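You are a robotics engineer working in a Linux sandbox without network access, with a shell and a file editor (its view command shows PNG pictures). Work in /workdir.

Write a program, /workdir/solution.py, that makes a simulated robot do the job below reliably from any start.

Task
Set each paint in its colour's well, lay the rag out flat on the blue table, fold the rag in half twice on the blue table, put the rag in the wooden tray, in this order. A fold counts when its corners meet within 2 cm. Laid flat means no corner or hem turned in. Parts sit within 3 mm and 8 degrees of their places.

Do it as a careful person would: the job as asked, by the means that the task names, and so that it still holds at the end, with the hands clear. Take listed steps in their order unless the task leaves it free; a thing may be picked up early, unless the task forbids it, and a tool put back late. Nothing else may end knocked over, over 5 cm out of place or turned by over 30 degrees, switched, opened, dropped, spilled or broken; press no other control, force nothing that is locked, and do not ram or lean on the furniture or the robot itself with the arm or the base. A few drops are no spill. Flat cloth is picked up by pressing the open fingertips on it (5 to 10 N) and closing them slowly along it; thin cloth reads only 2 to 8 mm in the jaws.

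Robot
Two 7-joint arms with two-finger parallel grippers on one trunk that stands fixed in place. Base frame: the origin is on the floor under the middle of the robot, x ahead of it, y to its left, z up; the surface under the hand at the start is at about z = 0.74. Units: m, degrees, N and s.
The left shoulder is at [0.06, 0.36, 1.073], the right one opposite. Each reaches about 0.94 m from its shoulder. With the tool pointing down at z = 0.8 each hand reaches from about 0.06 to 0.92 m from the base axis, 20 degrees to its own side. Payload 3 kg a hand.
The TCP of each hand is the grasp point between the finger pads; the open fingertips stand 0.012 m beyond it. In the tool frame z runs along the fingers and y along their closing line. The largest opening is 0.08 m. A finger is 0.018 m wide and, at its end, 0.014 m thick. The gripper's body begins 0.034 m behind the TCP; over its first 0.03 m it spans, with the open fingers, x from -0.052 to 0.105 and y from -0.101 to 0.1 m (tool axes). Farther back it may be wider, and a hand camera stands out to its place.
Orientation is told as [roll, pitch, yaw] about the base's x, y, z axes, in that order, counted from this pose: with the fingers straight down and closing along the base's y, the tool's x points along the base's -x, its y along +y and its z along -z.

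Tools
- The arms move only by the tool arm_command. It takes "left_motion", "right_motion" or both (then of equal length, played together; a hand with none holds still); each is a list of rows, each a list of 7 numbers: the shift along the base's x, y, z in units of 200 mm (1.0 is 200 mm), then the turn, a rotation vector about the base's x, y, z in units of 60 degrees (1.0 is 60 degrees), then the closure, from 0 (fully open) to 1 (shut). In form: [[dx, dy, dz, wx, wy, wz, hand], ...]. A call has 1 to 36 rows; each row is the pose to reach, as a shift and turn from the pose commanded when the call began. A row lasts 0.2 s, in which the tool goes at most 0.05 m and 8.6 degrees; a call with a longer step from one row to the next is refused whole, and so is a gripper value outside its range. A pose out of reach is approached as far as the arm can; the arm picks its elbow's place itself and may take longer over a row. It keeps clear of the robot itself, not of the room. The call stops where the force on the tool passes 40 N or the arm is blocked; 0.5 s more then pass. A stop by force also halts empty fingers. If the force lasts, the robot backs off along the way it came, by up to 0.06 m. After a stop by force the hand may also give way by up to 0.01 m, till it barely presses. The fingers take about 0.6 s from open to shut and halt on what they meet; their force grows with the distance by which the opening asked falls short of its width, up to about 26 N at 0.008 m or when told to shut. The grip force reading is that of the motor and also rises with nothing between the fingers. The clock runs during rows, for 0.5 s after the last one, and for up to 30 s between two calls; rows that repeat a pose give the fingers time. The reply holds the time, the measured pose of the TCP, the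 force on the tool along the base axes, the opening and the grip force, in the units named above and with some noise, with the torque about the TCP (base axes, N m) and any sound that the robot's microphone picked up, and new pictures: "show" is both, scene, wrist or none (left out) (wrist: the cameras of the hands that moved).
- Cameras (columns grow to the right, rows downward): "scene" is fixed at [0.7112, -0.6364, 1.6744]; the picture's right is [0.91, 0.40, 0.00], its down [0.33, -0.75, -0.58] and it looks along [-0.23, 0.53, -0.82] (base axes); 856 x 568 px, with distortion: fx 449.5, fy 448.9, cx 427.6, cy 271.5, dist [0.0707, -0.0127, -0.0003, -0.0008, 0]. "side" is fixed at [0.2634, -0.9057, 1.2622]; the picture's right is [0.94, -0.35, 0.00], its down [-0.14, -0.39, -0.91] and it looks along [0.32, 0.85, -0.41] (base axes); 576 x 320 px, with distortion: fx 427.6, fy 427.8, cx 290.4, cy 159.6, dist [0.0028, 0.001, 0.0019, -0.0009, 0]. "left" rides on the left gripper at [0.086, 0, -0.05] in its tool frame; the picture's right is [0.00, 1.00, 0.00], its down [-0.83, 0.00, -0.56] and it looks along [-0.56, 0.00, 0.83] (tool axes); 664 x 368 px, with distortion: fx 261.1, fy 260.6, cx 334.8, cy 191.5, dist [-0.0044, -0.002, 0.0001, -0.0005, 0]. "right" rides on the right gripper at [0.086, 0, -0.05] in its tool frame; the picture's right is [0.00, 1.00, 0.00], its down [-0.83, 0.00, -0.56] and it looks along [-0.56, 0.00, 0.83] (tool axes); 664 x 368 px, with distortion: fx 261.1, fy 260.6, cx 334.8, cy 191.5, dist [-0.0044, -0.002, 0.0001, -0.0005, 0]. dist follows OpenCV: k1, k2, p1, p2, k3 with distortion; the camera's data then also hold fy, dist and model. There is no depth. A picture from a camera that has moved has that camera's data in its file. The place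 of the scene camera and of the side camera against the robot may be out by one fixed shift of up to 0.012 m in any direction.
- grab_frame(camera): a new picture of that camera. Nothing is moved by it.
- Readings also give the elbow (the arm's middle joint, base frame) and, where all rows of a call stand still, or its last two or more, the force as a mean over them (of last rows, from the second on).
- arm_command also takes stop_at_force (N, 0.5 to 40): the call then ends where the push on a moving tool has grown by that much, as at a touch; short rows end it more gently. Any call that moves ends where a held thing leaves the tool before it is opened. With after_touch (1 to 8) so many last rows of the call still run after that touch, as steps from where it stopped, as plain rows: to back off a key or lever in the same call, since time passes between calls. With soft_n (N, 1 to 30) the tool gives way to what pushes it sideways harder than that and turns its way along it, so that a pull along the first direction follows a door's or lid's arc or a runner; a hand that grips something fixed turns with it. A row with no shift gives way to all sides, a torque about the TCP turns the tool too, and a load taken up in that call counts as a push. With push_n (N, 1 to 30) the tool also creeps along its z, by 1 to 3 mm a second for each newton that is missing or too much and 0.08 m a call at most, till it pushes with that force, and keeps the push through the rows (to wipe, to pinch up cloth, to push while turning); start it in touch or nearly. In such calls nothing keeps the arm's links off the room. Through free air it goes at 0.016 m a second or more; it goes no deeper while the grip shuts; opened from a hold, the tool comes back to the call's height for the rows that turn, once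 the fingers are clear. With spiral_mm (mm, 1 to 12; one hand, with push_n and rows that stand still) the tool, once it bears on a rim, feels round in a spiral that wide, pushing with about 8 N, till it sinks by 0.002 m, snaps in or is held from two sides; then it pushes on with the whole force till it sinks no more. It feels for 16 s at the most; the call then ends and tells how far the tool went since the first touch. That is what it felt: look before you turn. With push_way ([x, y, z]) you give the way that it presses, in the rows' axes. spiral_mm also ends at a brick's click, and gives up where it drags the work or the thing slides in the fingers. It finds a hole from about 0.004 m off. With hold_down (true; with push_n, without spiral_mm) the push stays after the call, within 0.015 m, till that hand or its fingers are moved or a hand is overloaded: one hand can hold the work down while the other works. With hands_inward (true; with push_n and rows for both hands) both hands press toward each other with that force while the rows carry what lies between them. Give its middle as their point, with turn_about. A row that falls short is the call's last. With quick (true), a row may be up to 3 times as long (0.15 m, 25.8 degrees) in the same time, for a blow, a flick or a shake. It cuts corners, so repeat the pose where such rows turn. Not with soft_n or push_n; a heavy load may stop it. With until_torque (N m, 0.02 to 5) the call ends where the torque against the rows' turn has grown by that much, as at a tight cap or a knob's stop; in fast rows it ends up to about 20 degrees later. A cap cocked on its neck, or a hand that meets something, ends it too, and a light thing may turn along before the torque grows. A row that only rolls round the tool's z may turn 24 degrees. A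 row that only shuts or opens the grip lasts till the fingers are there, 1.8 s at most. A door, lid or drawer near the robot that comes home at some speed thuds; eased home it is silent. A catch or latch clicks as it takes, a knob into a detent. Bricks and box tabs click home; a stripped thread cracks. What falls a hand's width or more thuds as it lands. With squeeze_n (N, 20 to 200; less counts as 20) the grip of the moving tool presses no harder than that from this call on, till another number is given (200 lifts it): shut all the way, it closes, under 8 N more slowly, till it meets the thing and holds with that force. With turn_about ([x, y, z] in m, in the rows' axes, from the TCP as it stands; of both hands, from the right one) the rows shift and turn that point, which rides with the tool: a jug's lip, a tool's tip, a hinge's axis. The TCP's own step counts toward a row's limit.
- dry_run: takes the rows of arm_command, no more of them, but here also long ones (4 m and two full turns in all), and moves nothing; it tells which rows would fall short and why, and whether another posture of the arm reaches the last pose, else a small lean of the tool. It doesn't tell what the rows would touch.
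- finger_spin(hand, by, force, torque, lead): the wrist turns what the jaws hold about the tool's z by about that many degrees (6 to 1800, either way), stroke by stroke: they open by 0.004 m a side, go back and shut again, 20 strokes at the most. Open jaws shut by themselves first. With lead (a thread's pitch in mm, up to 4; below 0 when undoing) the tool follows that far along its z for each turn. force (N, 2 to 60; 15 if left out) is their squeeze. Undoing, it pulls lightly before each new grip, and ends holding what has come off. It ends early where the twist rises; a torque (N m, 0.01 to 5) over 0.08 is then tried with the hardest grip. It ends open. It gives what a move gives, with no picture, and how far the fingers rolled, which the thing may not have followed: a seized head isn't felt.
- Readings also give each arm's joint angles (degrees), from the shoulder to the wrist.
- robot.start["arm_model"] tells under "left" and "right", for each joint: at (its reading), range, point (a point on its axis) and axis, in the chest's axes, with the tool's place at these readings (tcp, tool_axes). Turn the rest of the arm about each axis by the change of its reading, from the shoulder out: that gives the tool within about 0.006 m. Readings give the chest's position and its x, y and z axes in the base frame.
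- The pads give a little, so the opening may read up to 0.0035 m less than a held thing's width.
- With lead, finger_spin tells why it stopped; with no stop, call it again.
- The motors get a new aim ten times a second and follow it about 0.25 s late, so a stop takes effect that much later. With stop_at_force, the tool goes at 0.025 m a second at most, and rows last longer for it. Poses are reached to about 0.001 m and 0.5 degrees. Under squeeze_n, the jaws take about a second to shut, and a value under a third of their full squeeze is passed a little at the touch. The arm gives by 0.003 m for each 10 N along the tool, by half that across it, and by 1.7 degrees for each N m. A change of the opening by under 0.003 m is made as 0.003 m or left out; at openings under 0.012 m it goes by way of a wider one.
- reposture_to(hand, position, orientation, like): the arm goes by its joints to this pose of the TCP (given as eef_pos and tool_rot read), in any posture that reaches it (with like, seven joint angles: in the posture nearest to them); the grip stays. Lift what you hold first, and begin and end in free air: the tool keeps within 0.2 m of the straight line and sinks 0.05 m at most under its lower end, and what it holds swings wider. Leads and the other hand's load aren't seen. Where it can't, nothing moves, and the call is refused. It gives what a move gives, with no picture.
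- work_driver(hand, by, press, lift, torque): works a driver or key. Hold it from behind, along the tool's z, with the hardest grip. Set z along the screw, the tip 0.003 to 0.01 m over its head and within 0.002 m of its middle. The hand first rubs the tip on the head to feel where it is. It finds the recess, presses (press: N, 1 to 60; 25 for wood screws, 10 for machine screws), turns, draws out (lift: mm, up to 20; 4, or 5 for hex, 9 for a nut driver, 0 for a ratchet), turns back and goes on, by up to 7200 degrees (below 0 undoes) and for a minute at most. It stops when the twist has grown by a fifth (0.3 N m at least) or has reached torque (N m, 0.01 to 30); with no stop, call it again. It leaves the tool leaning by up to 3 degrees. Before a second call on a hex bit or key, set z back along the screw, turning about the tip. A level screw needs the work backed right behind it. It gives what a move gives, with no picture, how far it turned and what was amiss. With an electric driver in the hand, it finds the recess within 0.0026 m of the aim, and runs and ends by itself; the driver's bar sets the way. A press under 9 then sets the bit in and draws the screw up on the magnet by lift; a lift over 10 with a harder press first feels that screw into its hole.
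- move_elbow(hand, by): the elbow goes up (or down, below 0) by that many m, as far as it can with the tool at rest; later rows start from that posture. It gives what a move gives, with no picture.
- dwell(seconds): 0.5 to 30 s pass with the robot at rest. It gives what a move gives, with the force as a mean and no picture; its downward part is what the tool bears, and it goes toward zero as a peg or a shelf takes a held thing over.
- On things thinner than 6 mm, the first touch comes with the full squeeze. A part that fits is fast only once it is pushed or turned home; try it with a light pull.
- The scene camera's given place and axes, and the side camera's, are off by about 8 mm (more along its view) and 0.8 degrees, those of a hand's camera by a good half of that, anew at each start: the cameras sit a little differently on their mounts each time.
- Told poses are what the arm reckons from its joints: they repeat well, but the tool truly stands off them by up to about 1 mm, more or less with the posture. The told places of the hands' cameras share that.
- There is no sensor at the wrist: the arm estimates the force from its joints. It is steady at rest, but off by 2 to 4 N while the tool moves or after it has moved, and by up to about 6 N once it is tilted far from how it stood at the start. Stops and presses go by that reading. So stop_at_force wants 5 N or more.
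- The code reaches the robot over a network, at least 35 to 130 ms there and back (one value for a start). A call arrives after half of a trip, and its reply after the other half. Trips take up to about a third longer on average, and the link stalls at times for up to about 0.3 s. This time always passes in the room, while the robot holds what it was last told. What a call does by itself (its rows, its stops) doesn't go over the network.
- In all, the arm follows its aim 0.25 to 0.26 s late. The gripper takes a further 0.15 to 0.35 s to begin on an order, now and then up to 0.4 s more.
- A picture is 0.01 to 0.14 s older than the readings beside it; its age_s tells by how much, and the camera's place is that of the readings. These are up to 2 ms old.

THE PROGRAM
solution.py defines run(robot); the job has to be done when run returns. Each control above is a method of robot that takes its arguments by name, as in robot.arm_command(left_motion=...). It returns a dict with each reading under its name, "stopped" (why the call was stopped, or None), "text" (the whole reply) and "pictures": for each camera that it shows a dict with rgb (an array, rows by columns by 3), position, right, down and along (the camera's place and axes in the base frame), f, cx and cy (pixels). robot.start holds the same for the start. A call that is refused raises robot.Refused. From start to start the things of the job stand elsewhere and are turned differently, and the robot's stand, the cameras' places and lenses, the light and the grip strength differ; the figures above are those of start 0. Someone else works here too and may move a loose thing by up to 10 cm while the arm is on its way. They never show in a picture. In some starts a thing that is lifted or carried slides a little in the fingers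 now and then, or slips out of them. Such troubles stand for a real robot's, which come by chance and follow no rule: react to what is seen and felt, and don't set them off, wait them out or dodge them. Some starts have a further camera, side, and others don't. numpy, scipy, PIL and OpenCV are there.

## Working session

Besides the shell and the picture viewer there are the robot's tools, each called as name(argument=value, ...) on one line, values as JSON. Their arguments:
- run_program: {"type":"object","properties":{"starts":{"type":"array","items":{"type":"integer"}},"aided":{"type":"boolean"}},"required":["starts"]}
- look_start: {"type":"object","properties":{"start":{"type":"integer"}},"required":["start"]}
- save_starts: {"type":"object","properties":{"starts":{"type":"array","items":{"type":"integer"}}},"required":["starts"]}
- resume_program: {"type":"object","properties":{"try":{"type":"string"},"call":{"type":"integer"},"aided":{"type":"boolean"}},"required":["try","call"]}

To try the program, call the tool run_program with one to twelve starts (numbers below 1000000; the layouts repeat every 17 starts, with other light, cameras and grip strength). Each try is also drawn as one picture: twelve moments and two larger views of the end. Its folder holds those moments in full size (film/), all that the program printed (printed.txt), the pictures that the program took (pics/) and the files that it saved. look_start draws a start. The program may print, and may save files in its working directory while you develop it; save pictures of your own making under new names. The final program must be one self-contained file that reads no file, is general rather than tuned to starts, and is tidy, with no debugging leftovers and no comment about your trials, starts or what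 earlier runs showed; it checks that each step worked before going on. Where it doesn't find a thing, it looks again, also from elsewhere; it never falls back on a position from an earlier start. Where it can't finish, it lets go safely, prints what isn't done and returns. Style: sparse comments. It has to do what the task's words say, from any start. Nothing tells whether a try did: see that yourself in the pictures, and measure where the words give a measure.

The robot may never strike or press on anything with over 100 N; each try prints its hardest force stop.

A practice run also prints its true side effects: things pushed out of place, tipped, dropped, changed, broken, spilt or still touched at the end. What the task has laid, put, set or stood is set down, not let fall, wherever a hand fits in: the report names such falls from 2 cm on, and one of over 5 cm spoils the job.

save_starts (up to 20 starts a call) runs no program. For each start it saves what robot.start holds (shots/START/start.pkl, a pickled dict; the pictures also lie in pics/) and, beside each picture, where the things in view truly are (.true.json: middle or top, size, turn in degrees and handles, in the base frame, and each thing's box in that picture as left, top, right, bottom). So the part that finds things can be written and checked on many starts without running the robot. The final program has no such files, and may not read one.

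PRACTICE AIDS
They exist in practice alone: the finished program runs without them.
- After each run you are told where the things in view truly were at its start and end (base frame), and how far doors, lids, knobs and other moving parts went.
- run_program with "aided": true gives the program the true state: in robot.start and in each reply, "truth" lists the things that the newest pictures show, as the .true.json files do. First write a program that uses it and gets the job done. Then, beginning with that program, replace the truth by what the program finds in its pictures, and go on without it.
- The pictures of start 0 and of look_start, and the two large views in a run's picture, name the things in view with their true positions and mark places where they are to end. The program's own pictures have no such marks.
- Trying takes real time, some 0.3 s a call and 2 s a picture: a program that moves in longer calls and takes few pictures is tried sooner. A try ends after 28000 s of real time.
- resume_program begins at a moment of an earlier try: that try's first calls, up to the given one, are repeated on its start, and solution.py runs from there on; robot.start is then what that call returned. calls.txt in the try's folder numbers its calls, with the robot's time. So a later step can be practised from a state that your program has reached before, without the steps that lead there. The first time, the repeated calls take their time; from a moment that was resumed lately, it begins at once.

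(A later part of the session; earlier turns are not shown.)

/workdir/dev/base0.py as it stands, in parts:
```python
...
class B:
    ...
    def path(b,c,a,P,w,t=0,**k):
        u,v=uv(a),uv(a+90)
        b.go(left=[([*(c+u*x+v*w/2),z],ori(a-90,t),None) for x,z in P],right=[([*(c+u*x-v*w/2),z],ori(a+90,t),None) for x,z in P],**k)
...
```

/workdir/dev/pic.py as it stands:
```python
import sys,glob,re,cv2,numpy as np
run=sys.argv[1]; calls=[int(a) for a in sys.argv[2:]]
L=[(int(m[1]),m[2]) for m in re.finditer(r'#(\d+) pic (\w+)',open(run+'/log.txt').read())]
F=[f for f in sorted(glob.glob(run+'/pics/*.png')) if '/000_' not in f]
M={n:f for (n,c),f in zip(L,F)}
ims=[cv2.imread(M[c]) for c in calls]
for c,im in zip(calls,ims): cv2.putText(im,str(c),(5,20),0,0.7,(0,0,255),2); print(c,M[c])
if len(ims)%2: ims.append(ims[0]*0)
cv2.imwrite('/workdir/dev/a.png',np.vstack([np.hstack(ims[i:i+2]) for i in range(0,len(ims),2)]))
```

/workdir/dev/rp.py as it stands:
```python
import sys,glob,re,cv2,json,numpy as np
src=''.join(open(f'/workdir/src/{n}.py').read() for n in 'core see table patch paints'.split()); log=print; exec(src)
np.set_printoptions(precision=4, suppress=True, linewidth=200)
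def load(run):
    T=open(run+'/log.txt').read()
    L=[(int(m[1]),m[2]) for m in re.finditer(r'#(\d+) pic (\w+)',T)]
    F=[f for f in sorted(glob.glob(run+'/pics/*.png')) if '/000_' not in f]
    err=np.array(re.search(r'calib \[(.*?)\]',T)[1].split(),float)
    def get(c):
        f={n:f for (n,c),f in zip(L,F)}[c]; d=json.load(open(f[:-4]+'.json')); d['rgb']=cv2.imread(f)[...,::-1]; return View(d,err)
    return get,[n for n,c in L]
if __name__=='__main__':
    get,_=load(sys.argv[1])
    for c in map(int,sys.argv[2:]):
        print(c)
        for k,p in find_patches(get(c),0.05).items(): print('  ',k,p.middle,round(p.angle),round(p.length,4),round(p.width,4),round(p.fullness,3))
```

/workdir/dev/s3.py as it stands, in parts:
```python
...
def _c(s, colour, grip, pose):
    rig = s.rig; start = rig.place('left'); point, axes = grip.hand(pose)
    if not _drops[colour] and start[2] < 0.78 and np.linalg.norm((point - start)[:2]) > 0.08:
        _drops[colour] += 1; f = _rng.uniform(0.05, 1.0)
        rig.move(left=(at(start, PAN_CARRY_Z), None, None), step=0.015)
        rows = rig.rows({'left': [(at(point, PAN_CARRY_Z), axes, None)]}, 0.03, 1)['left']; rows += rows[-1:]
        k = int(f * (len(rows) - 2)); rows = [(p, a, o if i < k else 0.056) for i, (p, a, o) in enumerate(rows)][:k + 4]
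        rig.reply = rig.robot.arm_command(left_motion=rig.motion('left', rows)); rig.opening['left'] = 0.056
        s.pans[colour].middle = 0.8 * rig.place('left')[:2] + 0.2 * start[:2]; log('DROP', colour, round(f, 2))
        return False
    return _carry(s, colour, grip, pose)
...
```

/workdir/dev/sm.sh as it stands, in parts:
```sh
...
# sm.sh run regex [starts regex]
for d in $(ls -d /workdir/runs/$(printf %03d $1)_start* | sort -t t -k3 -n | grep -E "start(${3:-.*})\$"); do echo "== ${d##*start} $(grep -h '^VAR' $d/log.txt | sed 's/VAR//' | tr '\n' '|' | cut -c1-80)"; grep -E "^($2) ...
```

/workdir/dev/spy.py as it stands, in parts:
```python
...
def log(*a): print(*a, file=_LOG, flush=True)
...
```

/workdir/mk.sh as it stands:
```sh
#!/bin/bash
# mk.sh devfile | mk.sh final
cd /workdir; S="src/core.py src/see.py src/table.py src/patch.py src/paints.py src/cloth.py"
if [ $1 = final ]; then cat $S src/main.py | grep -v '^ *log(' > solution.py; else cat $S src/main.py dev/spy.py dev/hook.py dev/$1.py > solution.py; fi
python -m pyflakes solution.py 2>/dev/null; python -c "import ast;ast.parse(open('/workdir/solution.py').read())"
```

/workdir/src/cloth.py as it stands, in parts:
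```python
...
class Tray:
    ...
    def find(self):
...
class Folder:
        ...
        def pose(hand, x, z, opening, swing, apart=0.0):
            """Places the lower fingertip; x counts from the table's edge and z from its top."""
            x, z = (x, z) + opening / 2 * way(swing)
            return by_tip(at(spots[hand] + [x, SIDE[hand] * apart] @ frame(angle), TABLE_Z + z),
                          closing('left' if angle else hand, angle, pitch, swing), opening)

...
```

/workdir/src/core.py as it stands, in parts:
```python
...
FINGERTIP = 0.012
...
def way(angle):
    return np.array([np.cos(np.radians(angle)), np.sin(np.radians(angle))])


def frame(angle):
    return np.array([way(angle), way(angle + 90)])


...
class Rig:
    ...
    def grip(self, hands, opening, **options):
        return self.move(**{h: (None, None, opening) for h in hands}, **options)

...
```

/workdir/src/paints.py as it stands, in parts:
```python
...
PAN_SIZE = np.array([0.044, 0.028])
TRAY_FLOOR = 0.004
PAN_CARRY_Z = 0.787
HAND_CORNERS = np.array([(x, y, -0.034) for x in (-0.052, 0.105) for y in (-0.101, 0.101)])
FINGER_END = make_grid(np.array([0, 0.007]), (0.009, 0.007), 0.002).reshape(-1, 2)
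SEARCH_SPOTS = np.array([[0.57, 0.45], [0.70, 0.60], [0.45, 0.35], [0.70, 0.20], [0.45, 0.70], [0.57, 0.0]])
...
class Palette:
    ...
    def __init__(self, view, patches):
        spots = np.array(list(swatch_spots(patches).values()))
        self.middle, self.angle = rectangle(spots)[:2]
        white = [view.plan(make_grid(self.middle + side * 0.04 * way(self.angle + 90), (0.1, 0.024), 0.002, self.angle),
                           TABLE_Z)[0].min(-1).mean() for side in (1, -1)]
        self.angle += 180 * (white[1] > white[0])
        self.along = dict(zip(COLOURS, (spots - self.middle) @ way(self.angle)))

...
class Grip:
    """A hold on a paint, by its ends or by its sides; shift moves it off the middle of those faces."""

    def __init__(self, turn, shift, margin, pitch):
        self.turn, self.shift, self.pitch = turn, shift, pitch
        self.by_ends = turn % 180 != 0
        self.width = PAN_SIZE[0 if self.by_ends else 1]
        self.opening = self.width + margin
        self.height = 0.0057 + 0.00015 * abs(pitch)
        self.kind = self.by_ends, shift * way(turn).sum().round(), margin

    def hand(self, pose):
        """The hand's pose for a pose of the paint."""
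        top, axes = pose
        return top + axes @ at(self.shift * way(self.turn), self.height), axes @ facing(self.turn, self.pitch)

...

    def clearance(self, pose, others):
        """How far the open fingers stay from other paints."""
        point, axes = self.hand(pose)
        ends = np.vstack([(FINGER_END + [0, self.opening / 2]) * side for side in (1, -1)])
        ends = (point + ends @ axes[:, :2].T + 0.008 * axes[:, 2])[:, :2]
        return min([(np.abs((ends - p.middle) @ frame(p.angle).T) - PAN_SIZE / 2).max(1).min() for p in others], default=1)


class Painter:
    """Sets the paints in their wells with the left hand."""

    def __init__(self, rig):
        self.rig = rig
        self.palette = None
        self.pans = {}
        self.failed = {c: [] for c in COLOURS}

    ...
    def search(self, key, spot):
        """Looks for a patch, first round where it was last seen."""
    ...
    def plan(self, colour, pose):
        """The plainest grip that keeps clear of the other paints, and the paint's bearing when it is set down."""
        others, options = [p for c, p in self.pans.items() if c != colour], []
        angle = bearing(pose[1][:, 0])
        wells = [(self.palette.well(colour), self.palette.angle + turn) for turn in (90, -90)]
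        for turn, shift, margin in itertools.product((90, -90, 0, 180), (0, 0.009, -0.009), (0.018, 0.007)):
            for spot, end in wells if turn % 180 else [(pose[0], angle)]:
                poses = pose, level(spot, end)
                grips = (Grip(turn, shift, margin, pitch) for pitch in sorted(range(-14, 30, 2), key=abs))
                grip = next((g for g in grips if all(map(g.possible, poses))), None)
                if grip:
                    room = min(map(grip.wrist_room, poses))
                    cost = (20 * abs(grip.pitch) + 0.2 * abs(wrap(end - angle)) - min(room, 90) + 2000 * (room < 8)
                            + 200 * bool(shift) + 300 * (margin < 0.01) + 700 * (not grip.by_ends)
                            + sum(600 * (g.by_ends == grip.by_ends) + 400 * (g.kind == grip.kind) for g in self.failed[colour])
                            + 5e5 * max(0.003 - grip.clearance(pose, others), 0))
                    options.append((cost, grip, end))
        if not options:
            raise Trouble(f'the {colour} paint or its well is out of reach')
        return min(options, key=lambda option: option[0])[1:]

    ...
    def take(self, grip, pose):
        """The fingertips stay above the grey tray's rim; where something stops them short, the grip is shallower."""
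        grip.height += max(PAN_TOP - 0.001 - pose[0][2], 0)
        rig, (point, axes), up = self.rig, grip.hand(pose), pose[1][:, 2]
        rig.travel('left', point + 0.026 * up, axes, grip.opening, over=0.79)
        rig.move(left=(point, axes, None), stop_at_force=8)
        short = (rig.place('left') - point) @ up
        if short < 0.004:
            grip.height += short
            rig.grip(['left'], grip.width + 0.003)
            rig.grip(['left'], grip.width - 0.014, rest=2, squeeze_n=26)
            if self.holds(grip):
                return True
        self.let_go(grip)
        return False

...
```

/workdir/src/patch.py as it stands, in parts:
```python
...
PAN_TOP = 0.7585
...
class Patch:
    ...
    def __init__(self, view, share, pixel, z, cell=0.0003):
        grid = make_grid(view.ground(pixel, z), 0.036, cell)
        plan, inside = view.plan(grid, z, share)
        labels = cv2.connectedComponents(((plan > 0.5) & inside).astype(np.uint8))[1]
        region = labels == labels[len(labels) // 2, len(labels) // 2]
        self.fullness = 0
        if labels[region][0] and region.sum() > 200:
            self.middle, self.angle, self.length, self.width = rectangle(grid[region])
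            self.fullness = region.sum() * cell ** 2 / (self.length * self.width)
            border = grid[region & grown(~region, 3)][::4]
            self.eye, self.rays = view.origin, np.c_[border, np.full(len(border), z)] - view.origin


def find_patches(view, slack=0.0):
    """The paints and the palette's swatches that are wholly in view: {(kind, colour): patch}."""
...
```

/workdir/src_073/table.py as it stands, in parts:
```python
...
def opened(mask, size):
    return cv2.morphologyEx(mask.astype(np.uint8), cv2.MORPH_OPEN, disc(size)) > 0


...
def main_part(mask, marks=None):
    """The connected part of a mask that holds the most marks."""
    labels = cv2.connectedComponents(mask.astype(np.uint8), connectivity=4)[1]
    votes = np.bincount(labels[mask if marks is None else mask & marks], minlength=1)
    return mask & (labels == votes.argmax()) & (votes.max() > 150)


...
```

```bash
cd /workdir && for s in 271 272 274 279 268; do echo == $s; grep -E '^(grip|over|touch|seat|DROP|TRUE|TROUBLE|N )|STOP' runs/076_start$s/log.txt | sed 's/STOP stopped in row . (left hand): the force on the tool chang.*/STOP touch/; s/STOP.*left the tool.*/STOP slip/' | cut -c1-70 | tr '\n' ';' | sed 's/TRUE/\nTRUE/g' | tail -$([ $s = 268 ] && echo 40 || echo 3); echo; done; python - <<'E'
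import re,cv2,numpy as np,glob
ims=[]
for s in (271,272,274,279):
    run=f'/workdir/runs/076_start{s}'; T=open(run+'/log.txt').read()
    L=[m.start() for m in re.finditer(r'#(\d+) pic (\w+)',T)]; F=[f for f in sorted(glob.glob(run+'/pics/*.png')) if '/000_' not in f]
    p=max(T.rfind('DROP'),T.rfind('left the tool')); i=next(i for i,x in enumerate(L) if x>p)
    ims.append(cv2.imread(F[i+1]))
cv2.imwrite('/workdir/dev/a.png',np.vstack([np.hstack(ims[i:i+2]) for i in (0,2)]))
E
```

```text
== 271
TRUE [0.489, 0.481, 0.751] 0;grip red 90 0 0.062 0 -192.9244886976254;DROP red 0.79;
TRUE [0.609, 0.588, 0.756] 11;grip red 90 0 0.062 0 -192.93992150675103;over [0.0005 0.0007];    STOP touch;touch [-0.0005  0.      0.0147];seat [0.0001 0.0002 0.0051];seat [ 0.0002 -0.0003 -0.0005];
TRUE [0.482, 0.574, 0.751] 0;grip yellow 90 0 0.062 0 -192.69225748463407;DROP yellow 0.85;TROUBLE the yellow paint wasn't seen clearly;N time 233.7 146 321;
== 272
TRUE [0.435, 0.573, 0.751] 0;grip blue 90 0 0.062 0 240.31105072208302;DROP blue 0.71;
TRUE [0.523, 0.57, 0.75] 6;grip blue 90 0.009 0.062 0 240.5173208727265;over [0.0009 0.0008];    STOP touch;touch [-0.0001 -0.      0.0012];
TRUE [0.432, 0.619, 0.751] 0;grip purple 90 0 0.062 0 240.2610810750965;DROP purple 0.28;TROUBLE the purple pan wasn't found;N time 282.4 186 369;
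== 274
TRUE [0.577, 0.32, 0.751] 0;grip green 90 0 0.062 0 255.83850609762985;DROP green 0.49;
TRUE [0.644, 0.379, 0.747] 0;grip green 90 0 0.062 0 255.930105047109;over [0.0006];    STOP touch;touch [ 0.0004 -0.0001  0.0045];seat [0.0006 0.0002 0.0004];
TRUE [0.569, 0.412, 0.751] 0;grip blue 90 0 0.062 0 255.8464779491758;DROP blue 0.87;    STOP stopped in row 13 (left hand): the force on the tool passed i;TROUBLE the blue pan wasn't found;N time 222.3 148 297;
== 279
TRUE [0.427, 0.416, 0.751] 0;grip blue 90 0 0.062 0 -119.5258494309399;DROP blue 0.22;
TRUE [0.51, 0.408, 0.75] 9;grip blue -90 0 0.062 0 60.4596593627525;over [0.0002 0.0002];    STOP touch;touch [-0.0002  0.0003  0.0052];seat [0.0007 0.0002 0.005 ];seat [ 0.0002 -0.0005  0.0047];
TRUE [0.42, 0.462, 0.751] 0;grip purple 90 0 0.062 0 -119.39738363042568;DROP purple 0.23;TROUBLE the purple pan wasn't found;N time 293.3 192 402;
== 268

TRUE [0.491, 0.33, 0.751] 0;grip red 90 0 0.062 0 178.16350061886476;DROP red 0.96;
TRUE [0.6, 0.272, 0.757] 0;grip red 90 0 0.062 0 178.16713393215173;over [0.0001 0.0003];    STOP touch;touch [ 0.0002 -0.0004  0.0009];
TRUE [0.469, 0.42, 0.751] 0;grip yellow 90 0 0.062 0 178.21838719441706;DROP yellow 0.55;
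TRUE [0.552, 0.311, 0.754] 18;grip yellow 90 0 0.062 0 178.21582205141004;    STOP touch;
TRUE [0.552, 0.311, 0.754] 18;grip yellow 180 0 0.046 0 -176.51986169939454;    STOP touch;
TRUE [0.524, 0.245, 0.747] 0;grip yellow 90 0 0.062 0 178.24286025024475;over [0.0004 0.0003];    STOP touch;touch [ 0.0002 -0.0005  0.001 ];
TRUE [0.48, 0.375, 0.751] 0;grip green 90 0 0.062 0 178.21637150833146;DROP green 0.92;
TRUE [0.573, 0.388, 0.754] 16;grip green -90 0 0.062 0 178.18482273673055;over [0.0006 0.0006];    STOP touch;touch [-0.0003  0.0001  0.0038];seat [ 0.0002 -0.0001  0.0013];
TRUE [0.458, 0.466, 0.751] 0;grip blue 90 0 0.062 0 178.06679736616678;DROP blue 0.61;
TRUE [0.539, 0.409, 0.747] 0;grip blue 90 0 0.062 0 178.04073434961416;over [0.0002 0.0002];    STOP touch;touch [0.0003 0.0001 0.0013];
TRUE [0.448, 0.511, 0.751] 0;grip purple 90 0 0.062 0 178.05906900746575;DROP purple 0.88;
TRUE [0.561, 0.323, 0.752] 13;grip purple 90 0 0.062 0 178.1043094834864;    STOP touch;over [0.0006 0.0002];    STOP touch;touch [ 0.0001 -0.0009  0.0145];seat [ 0.0002 -0.0009  0.0124];seat [ 0.0009 -0.0008  0.006 ];
TRUE [0.615, 0.354, 0.755] 7;grip blue 90 0 0.062 0 177.97912475890598;    STOP touch;
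TRUE [0.615, 0.354, 0.755] 7;grip blue 90 0.009 0.062 0 177.9951419794072;    STOP touch;
TRUE [0.615, 0.354, 0.755] 7;grip blue 90 -0.009 0.062 0 178.01925455296447;    STOP touch;
TRUE [0.617, 0.354, 0.755] 7;grip blue 90 0 0.051 0 177.9850520353325;    STOP touch;
TRUE [0.617, 0.354, 0.755] 7;grip blue 90 0 0.062 0 177.92021197344852;    STOP touch;
TRUE [0.619, 0.354, 0.755] 7;grip blue 90 0.009 0.051 0 177.54368199469724;    STOP touch;
TRUE [0.619, 0.354, 0.755] 7;grip blue 180 0 0.035 0 178.41080385916774;    STOP touch;
TRUE [0.62, 0.311, 0.755] 8;grip purple 90 0 0.062 0 177.433295048616;    STOP touch;
TRUE [0.623, 0.311, 0.756] 9;grip purple 90 0.009 0.062 0 177.42110270567247;    STOP touch;
TRUE [0.624, 0.311, 0.756] 9;grip purple 90 -0.009 0.062 0 177.39089395794002;    STOP touch;
TRUE [0.626, 0.311, 0.756] 9;grip purple 90 0 0.051 0 177.37581770792724;    STOP touch;
TRUE [0.626, 0.311, 0.756] 9;grip purple 90 0 0.062 0 177.35643892319135;    STOP touch;
TRUE [0.63, 0.311, 0.756] 11;grip purple 90 0.009 0.051 0 177.25908772170737;    STOP touch;
TRUE [0.63, 0.311, 0.756] 11;grip purple 180 0 0.035 0 177.82046103013423;    STOP touch;
TRUE [0.624, 0.354, 0.756] 8;grip blue 90 -0.009 0.051 0 177.311064788554;    STOP touch;
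TRUE [0.624, 0.354, 0.756] 8;grip blue 90 0.009 0.062 0 177.25151178211232;    STOP touch;
TRUE [0.624, 0.354, 0.756] 8;grip blue 90 -0.009 0.062 0 177.2389882384584;    STOP touch;
TRUE [0.625, 0.354, 0.756] 9;grip blue 180 -0.009 0.035 0 179.21368848336044;    STOP touch;
TRUE [0.626, 0.354, 0.756] 9;grip blue 90 0 0.051 0 177.2389882384584;    STOP touch;
TRUE [0.626, 0.354, 0.756] 9;grip blue 180 0.009 0.035 0 179.64717687495886;    STOP touch;
TRUE [0.626, 0.354, 0.756] 9;grip blue 90 0 0.062 0 177.2389882384584;    STOP touch;TROUBLE the purple paint wasn't seen clearly;N time 819.4 531 1079;
```

View /workdir/dev/a.png

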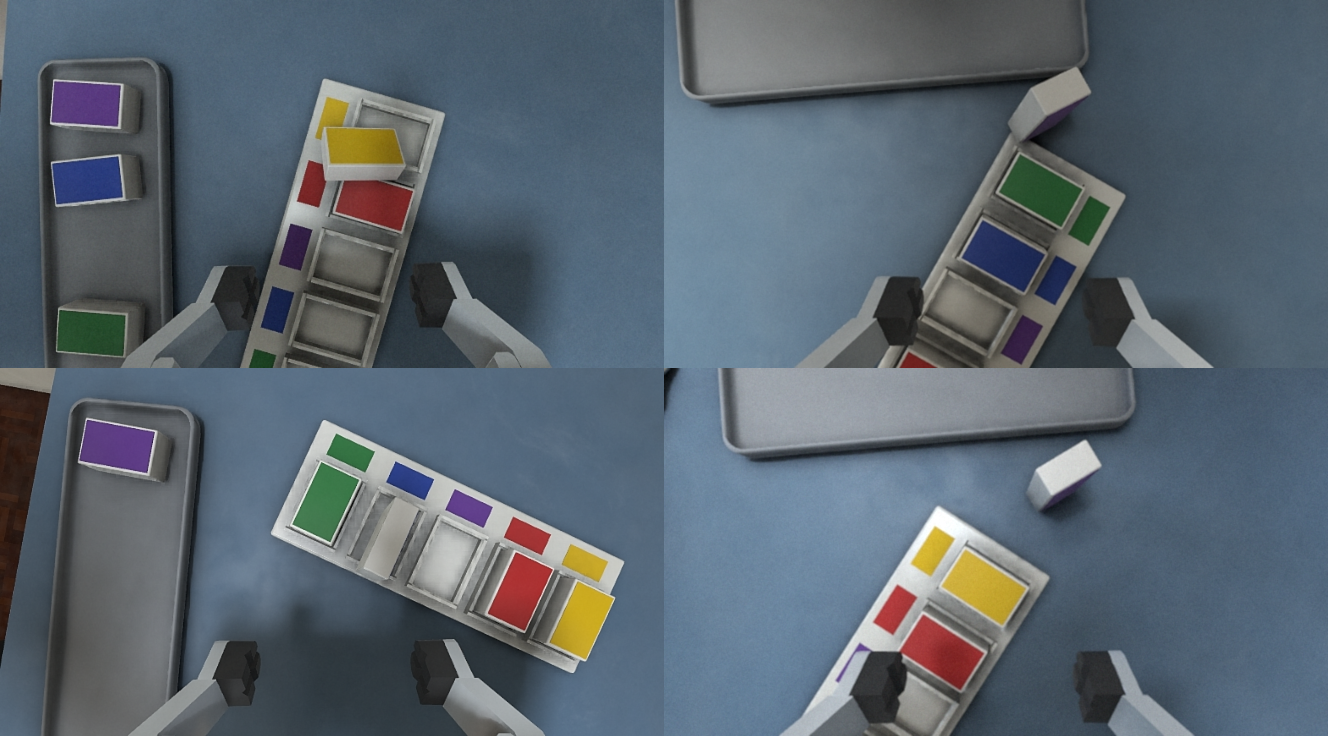

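```bash
cd /workdir && sed -n '/DROP yellow/,$p' runs/076_start271/log.txt | grep -E 'pic|^pan' | tr '\n' ' '; python dev/pic.py runs/076_start271 $(sed -n '/DROP yellow/,$p' runs/076_start271/log.txt | grep pic | head -12 | sed 's/#//; s/ .*//' | sed -n '2,3p;6,11p' | tr '\n' ' ') >/dev/null; python - <<'E'
import glob,re
n=0
for f in sorted(glob.glob('/workdir/runs/0[67]*/log.txt')):
    T=open(f).read(); T=T[:T.find('N table')] if 'N table' in T else T
    for m in re.finditer('left the tool',T):
        t=re.search(r'TRUE.*',T[m.end():]); n+=1
        print(f[14:26], t[0] if t else '-', end=' | ')
print(n)
E
```

```text
#59 pic left #61 pic left #63 pic left #65 pic left #67 pic left #69 pic left #71 pic left #73 pic left #75 pic left #77 pic left #79 pic left #81 pic left #83 pic left #85 pic left #87 pic left #89 pic left #91 pic left #93 pic left #95 pic left #97 pic left #99 pic left #101 pic left #103 pic left #105 pic left #107 pic left #109 pic left #111 pic left #113 pic left #115 pic left #117 pic left #119 pic left #121 pic left #123 pic left #125 pic left #127 pic left #129 pic left #131 pic left #133 pic left #135 pic left #137 pic left #139 pic left 064_start234 - | 065_start234 - | 073_start245 - | 073_start250 - | 073_start250 - | 073_start258 - | 073_start259 - | 074_start250 TRUE [0.594, 0.447, 0.756] 9 | 074_start250 TRUE [0.688, 0.583, 0.752] 0 | 075_start250 TRUE [0.674, 0.575, 0.757] 0 | 075_start256 TRUE [0.587, 0.487, 0.755] 8 | 075_start263 TRUE [0.58, 0.479, 0.757] 0 | 075_start263 TRUE [0.538, 0.33, 0.752] 0 | 075_start263 TRUE [0.581, 0.558, 0.747] 0 | 075_start264 TRUE [0.659, 0.352, 0.752] 0 | 075_start267 TRUE [0.534, 0.551, 0.751] 0 | 076_start274 TRUE [0.663, 0.329, 0.747] 0 | 17
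```

View /workdir/dev/a.png

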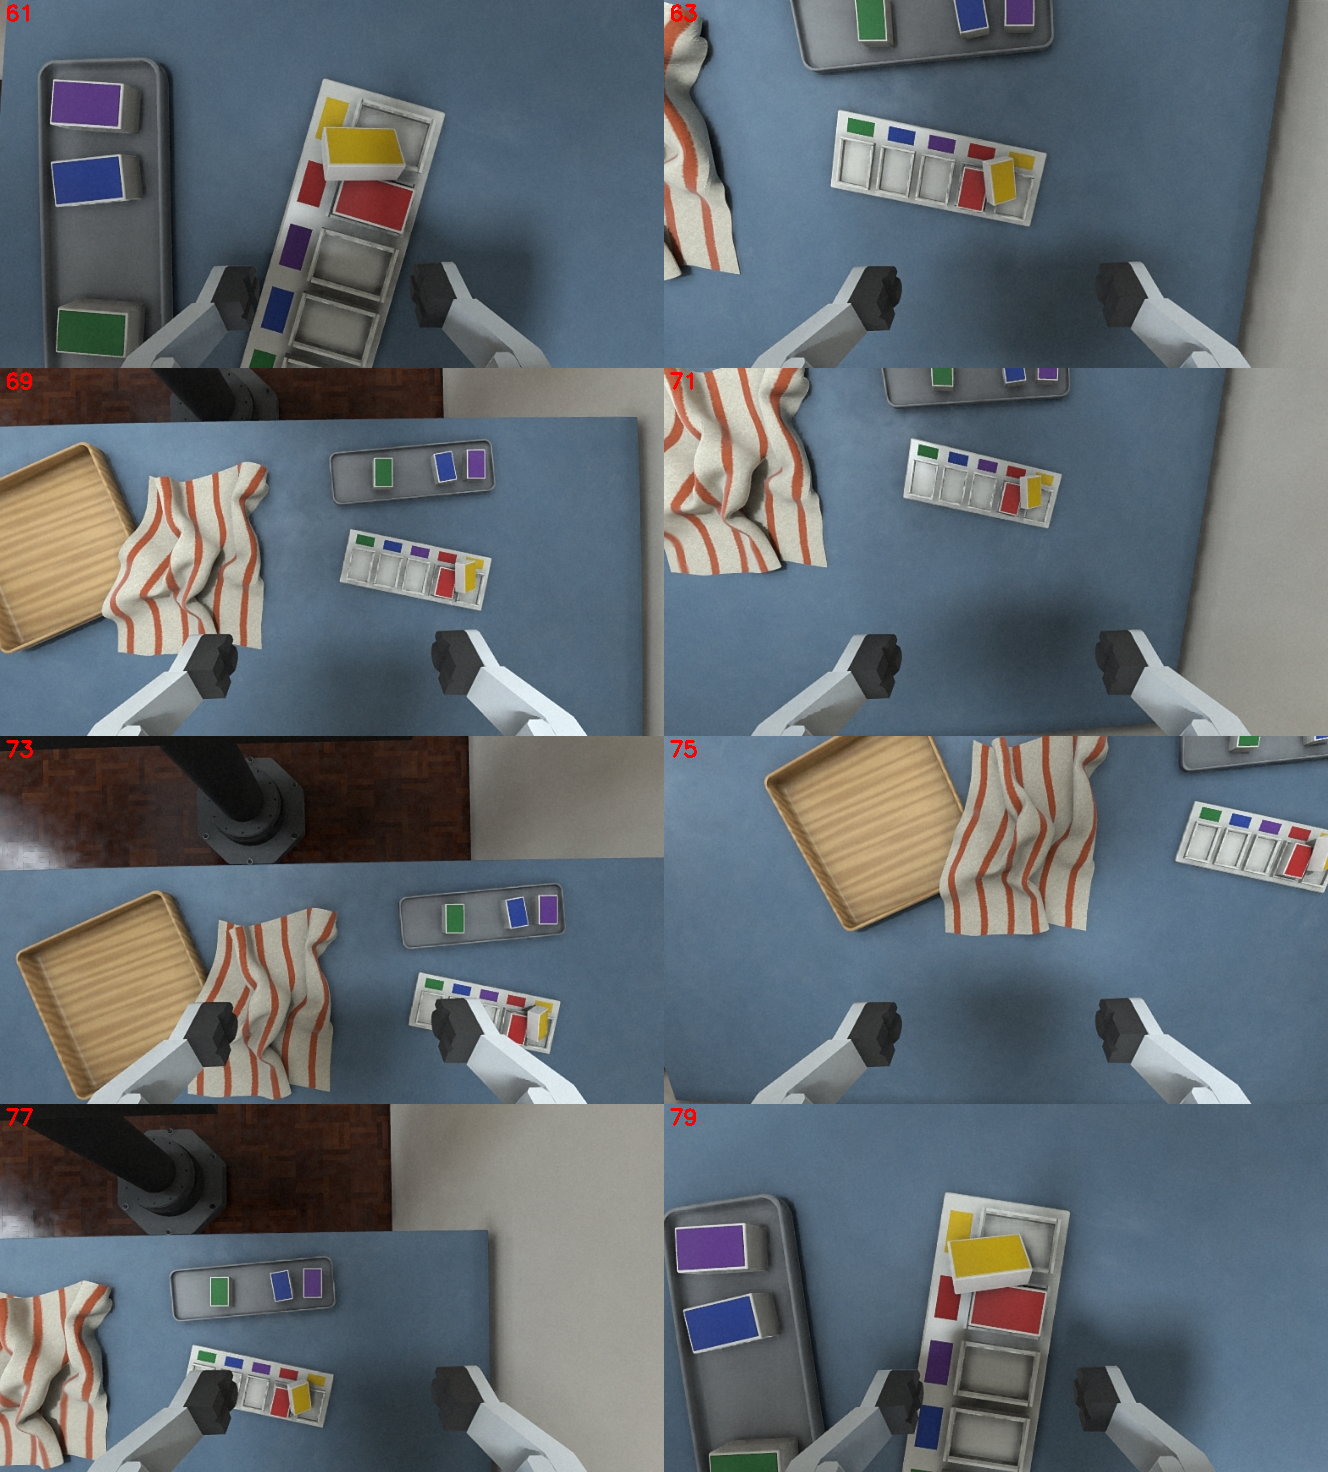

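```bash
cd /workdir && cp src/patch.py /tmp/patch_old.py && python - <<'E'
p='src/patch.py'; s=open(p).read()
s=s.replace('''        labels = cv2.connectedComponents(((plan > 0.5) & inside).astype(np.uint8))[1]
        region = labels == labels[len(labels) // 2, len(labels) // 2]
        self.fullness = 0
        if labels[region][0] and region.sum() > 200:
''','''        # A paint's thin white border parts it from a swatch behind it only at a high threshold.
        core = main_part(opened((plan > 0.75) & inside, 7))
        region = (plan > 0.5) & inside & (cv2.dilate(core.astype(np.uint8), np.ones((11, 11), np.uint8)) > 0)
        self.fullness = 0
        if region.sum() > 200:
''')
open(p,'w').write(s)
E
cat > /tmp/cmp.py <<'E'
import sys; sys.path.insert(0,'/workdir/dev')
from rp import *
import rp, random
old={}; exec(''.join(open(f).read() for f in ['/workdir/src/core.py','/workdir/src/see.py','/workdir/src/table.py','/tmp/patch_old.py']),old)
from multiprocessing import Pool
def job(run):
    get,calls=load(run); out=[]
    for c in calls[:30]:
        v=get(c); a=old['find_patches'](v,0.05); b=find_patches(v,0.05)
        for k in set(a)|set(b):
            if k in a and k in b: out.append((1,np.linalg.norm(a[k].middle-b[k].middle)*1000,(b[k].length-a[k].length)*1000,(b[k].width-a[k].width)*1000,run,c,k))
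            else: out.append((2 if k in a else 3,0,0,0,run,c,k))
    return out
R=sum(Pool(8).map(job,sorted(glob.glob('/workdir/runs/07[45]_*'))),[])
A=np.array([r[:4] for r in R]); print([(A[:,0]==i).sum() for i in (1,2,3)]); B=A[A[:,0]==1]
print(np.percentile(B[:,1:],[0,1,50,99,100],axis=0))
print([r[4:] for r in R if r[0]==2][:20]); print([r[4:] for r in R if r[0]==3][:20]); print([r[1:] for r in R if r[1]>0.3][:10])
E
nproc; time python /tmp/cmp.py; python - <<'E'
import sys; sys.path.insert(0,'/workdir/dev')
from rp import *
get,_=load('/workdir/runs/076_start271')
for c in (59,61,63,79):
    p=find_patches(get(c),0.3).get(('pan','yellow')); print(c,p and (p.middle,p.length,p.width,p.fullness))
E
```

```text
2
[np.int64(3201), np.int64(2), np.int64(10)]
[[ 0.     -1.1478 -0.9453]
 [ 0.     -0.3342 -0.2772]
 [ 0.      0.      0.    ]
 [ 0.0912  0.      0.    ]
 [ 0.342   0.2269  0.2155]]
[('/workdir/runs/074_start250', 3, ('swatch', 'purple')), ('/workdir/runs/075_start250', 3, ('swatch', 'purple'))]
[('/workdir/runs/074_start238', 80, ('pan', 'red')), ('/workdir/runs/075_start262', 98, ('pan', 'green')), ('/workdir/runs/075_start262', 102, ('pan', 'green')), ('/workdir/runs/075_start263', 60, ('pan', 'red')), ('/workdir/runs/075_start265', 63, ('pan', 'red')), ('/workdir/runs/075_start265', 79, ('pan', 'red')), ('/workdir/runs/075_start265', 96, ('pan', 'red')), ('/workdir/runs/075_start265', 96, ('pan', 'yellow')), ('/workdir/runs/075_start267', 82, ('pan', 'blue')), ('/workdir/runs/075_start270', 78, ('pan', 'red'))]
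[(np.float64(0.3419562709646464), np.float64(0.16902844288637156), np.float64(-0.634174058086457), '/workdir/runs/075_start256', 71, ('swatch', 'yellow'))]
59 None
61 (array([0.6438, 0.6501]), np.float64(0.042568742385148926), np.float64(0.020858122568956194), np.float64(0.9929451315127674))
63 (array([0.6446, 0.6488]), np.float64(0.04076697449993899), np.float64(0.022161234299708156), np.float64(0.998277182291495))
79 (array([0.6426, 0.6499]), np.float64(0.04315623921583365), np.float64(0.021242990075936777), np.float64(0.9935888205207853))
real	1m19.476s
user	2m30.008s
sys	0m6.436s
```

```bash
cd /workdir && python - <<'E'
p='src/paints.py'; s=open(p).read()
s=s.replace("PAN_CARRY_Z = 0.787\n","PAN_CARRY_Z = 0.787\nLOWEST_TIP = 0.7512\n")
s=s.replace('''    def __init__(self, turn, shift, margin, pitch):
''','''    def __init__(self, pose, turn, shift, margin, pitch):
''')
s=s.replace('''        self.kind = self.by_ends, shift * way(turn).sum().round(), margin
''','''        self.kind = self.by_ends, shift * way(turn).sum().round(), margin
        # A fingertip below the grey tray's rim might clamp the tray to the paint.
        self.height += np.clip(LOWEST_TIP - self.fingertips(pose)[:, 2].min(), 0, 0.0033)
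''')
a=s.index("    def clearance("); b=s.index("class Painter:")
s=s[:a]+'''    def fingertips(self, pose):
        point, axes = self.hand(pose)
        ends = np.vstack([(FINGER_END + [0, self.opening / 2]) * side for side in (1, -1)])
        return point + ends @ axes[:, :2].T + FINGERTIP * axes[:, 2]

    def intrusion(self, pose, others):
        """How far the open fingers come too low, or too near to other paints."""
        tips = self.fingertips(pose)
        room = min([(np.abs((tips[:, :2] - p.middle) @ frame(p.angle).T) - PAN_SIZE / 2).max(1).min() for p in others], default=1)
        return max(0.003 - room, 0) + max(LOWEST_TIP - tips[:, 2].min(), 0)


'''+s[b:]
s=s.replace("Grip(turn, shift, margin, pitch) for","Grip(pose, turn, shift, margin, pitch) for")
s=s.replace("+ 5e5 * max(0.003 - grip.clearance(pose, others), 0))","+ 7e5 * grip.intrusion(pose, others))")
s=s.replace('''        """The fingertips stay above the grey tray's rim; where something stops them short, the grip is shallower."""
        grip.height += max(PAN_TOP - 0.001 - pose[0][2], 0)
''','''        """Where something stops the fingers a little short, the grip is that much shallower."""
''')
open(p,'w').write(s)
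p='dev/s3.py'; s=open(p).read()
s=s.replace("[:k + 4]","[:k + 2]").replace("0.056","0.08")
open(p,'w').write(s)
E
sed -n '/    def plan/,/    def hover/p' src/paints.py; ./mk.sh s3
```

```text
    def plan(self, colour, pose):
        """The plainest grip that keeps clear of the other paints, and the paint's bearing when it is set down."""
        others, options = [p for c, p in self.pans.items() if c != colour], []
        angle = bearing(pose[1][:, 0])
        wells = [(self.palette.well(colour), self.palette.angle + turn) for turn in (90, -90)]
        for turn, shift, margin in itertools.product((90, -90, 0, 180), (0, 0.009, -0.009), (0.018, 0.007)):
            for spot, end in wells if turn % 180 else [(pose[0], angle)]:
                poses = pose, level(spot, end)
                grips = (Grip(pose, turn, shift, margin, pitch) for pitch in sorted(range(-14, 30, 2), key=abs))
                grip = next((g for g in grips if all(map(g.possible, poses))), None)
                if grip:
                    room = min(map(grip.wrist_room, poses))
                    cost = (20 * abs(grip.pitch) + 0.2 * abs(wrap(end - angle)) - min(room, 90) + 2000 * (room < 8)
                            + 200 * bool(shift) + 300 * (margin < 0.01) + 700 * (not grip.by_ends)
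                            + sum(600 * (g.by_ends == grip.by_ends) + 400 * (g.kind == grip.kind) for g in self.failed[colour])
                            + 7e5 * grip.intrusion(pose, others))
                    options.append((cost, grip, end))
        if not options:
            raise Trouble(f'the {colour} paint or its well is out of reach')
        return min(options, key=lambda option: option[0])[1:]

    def hover(self, colour, turn):
```

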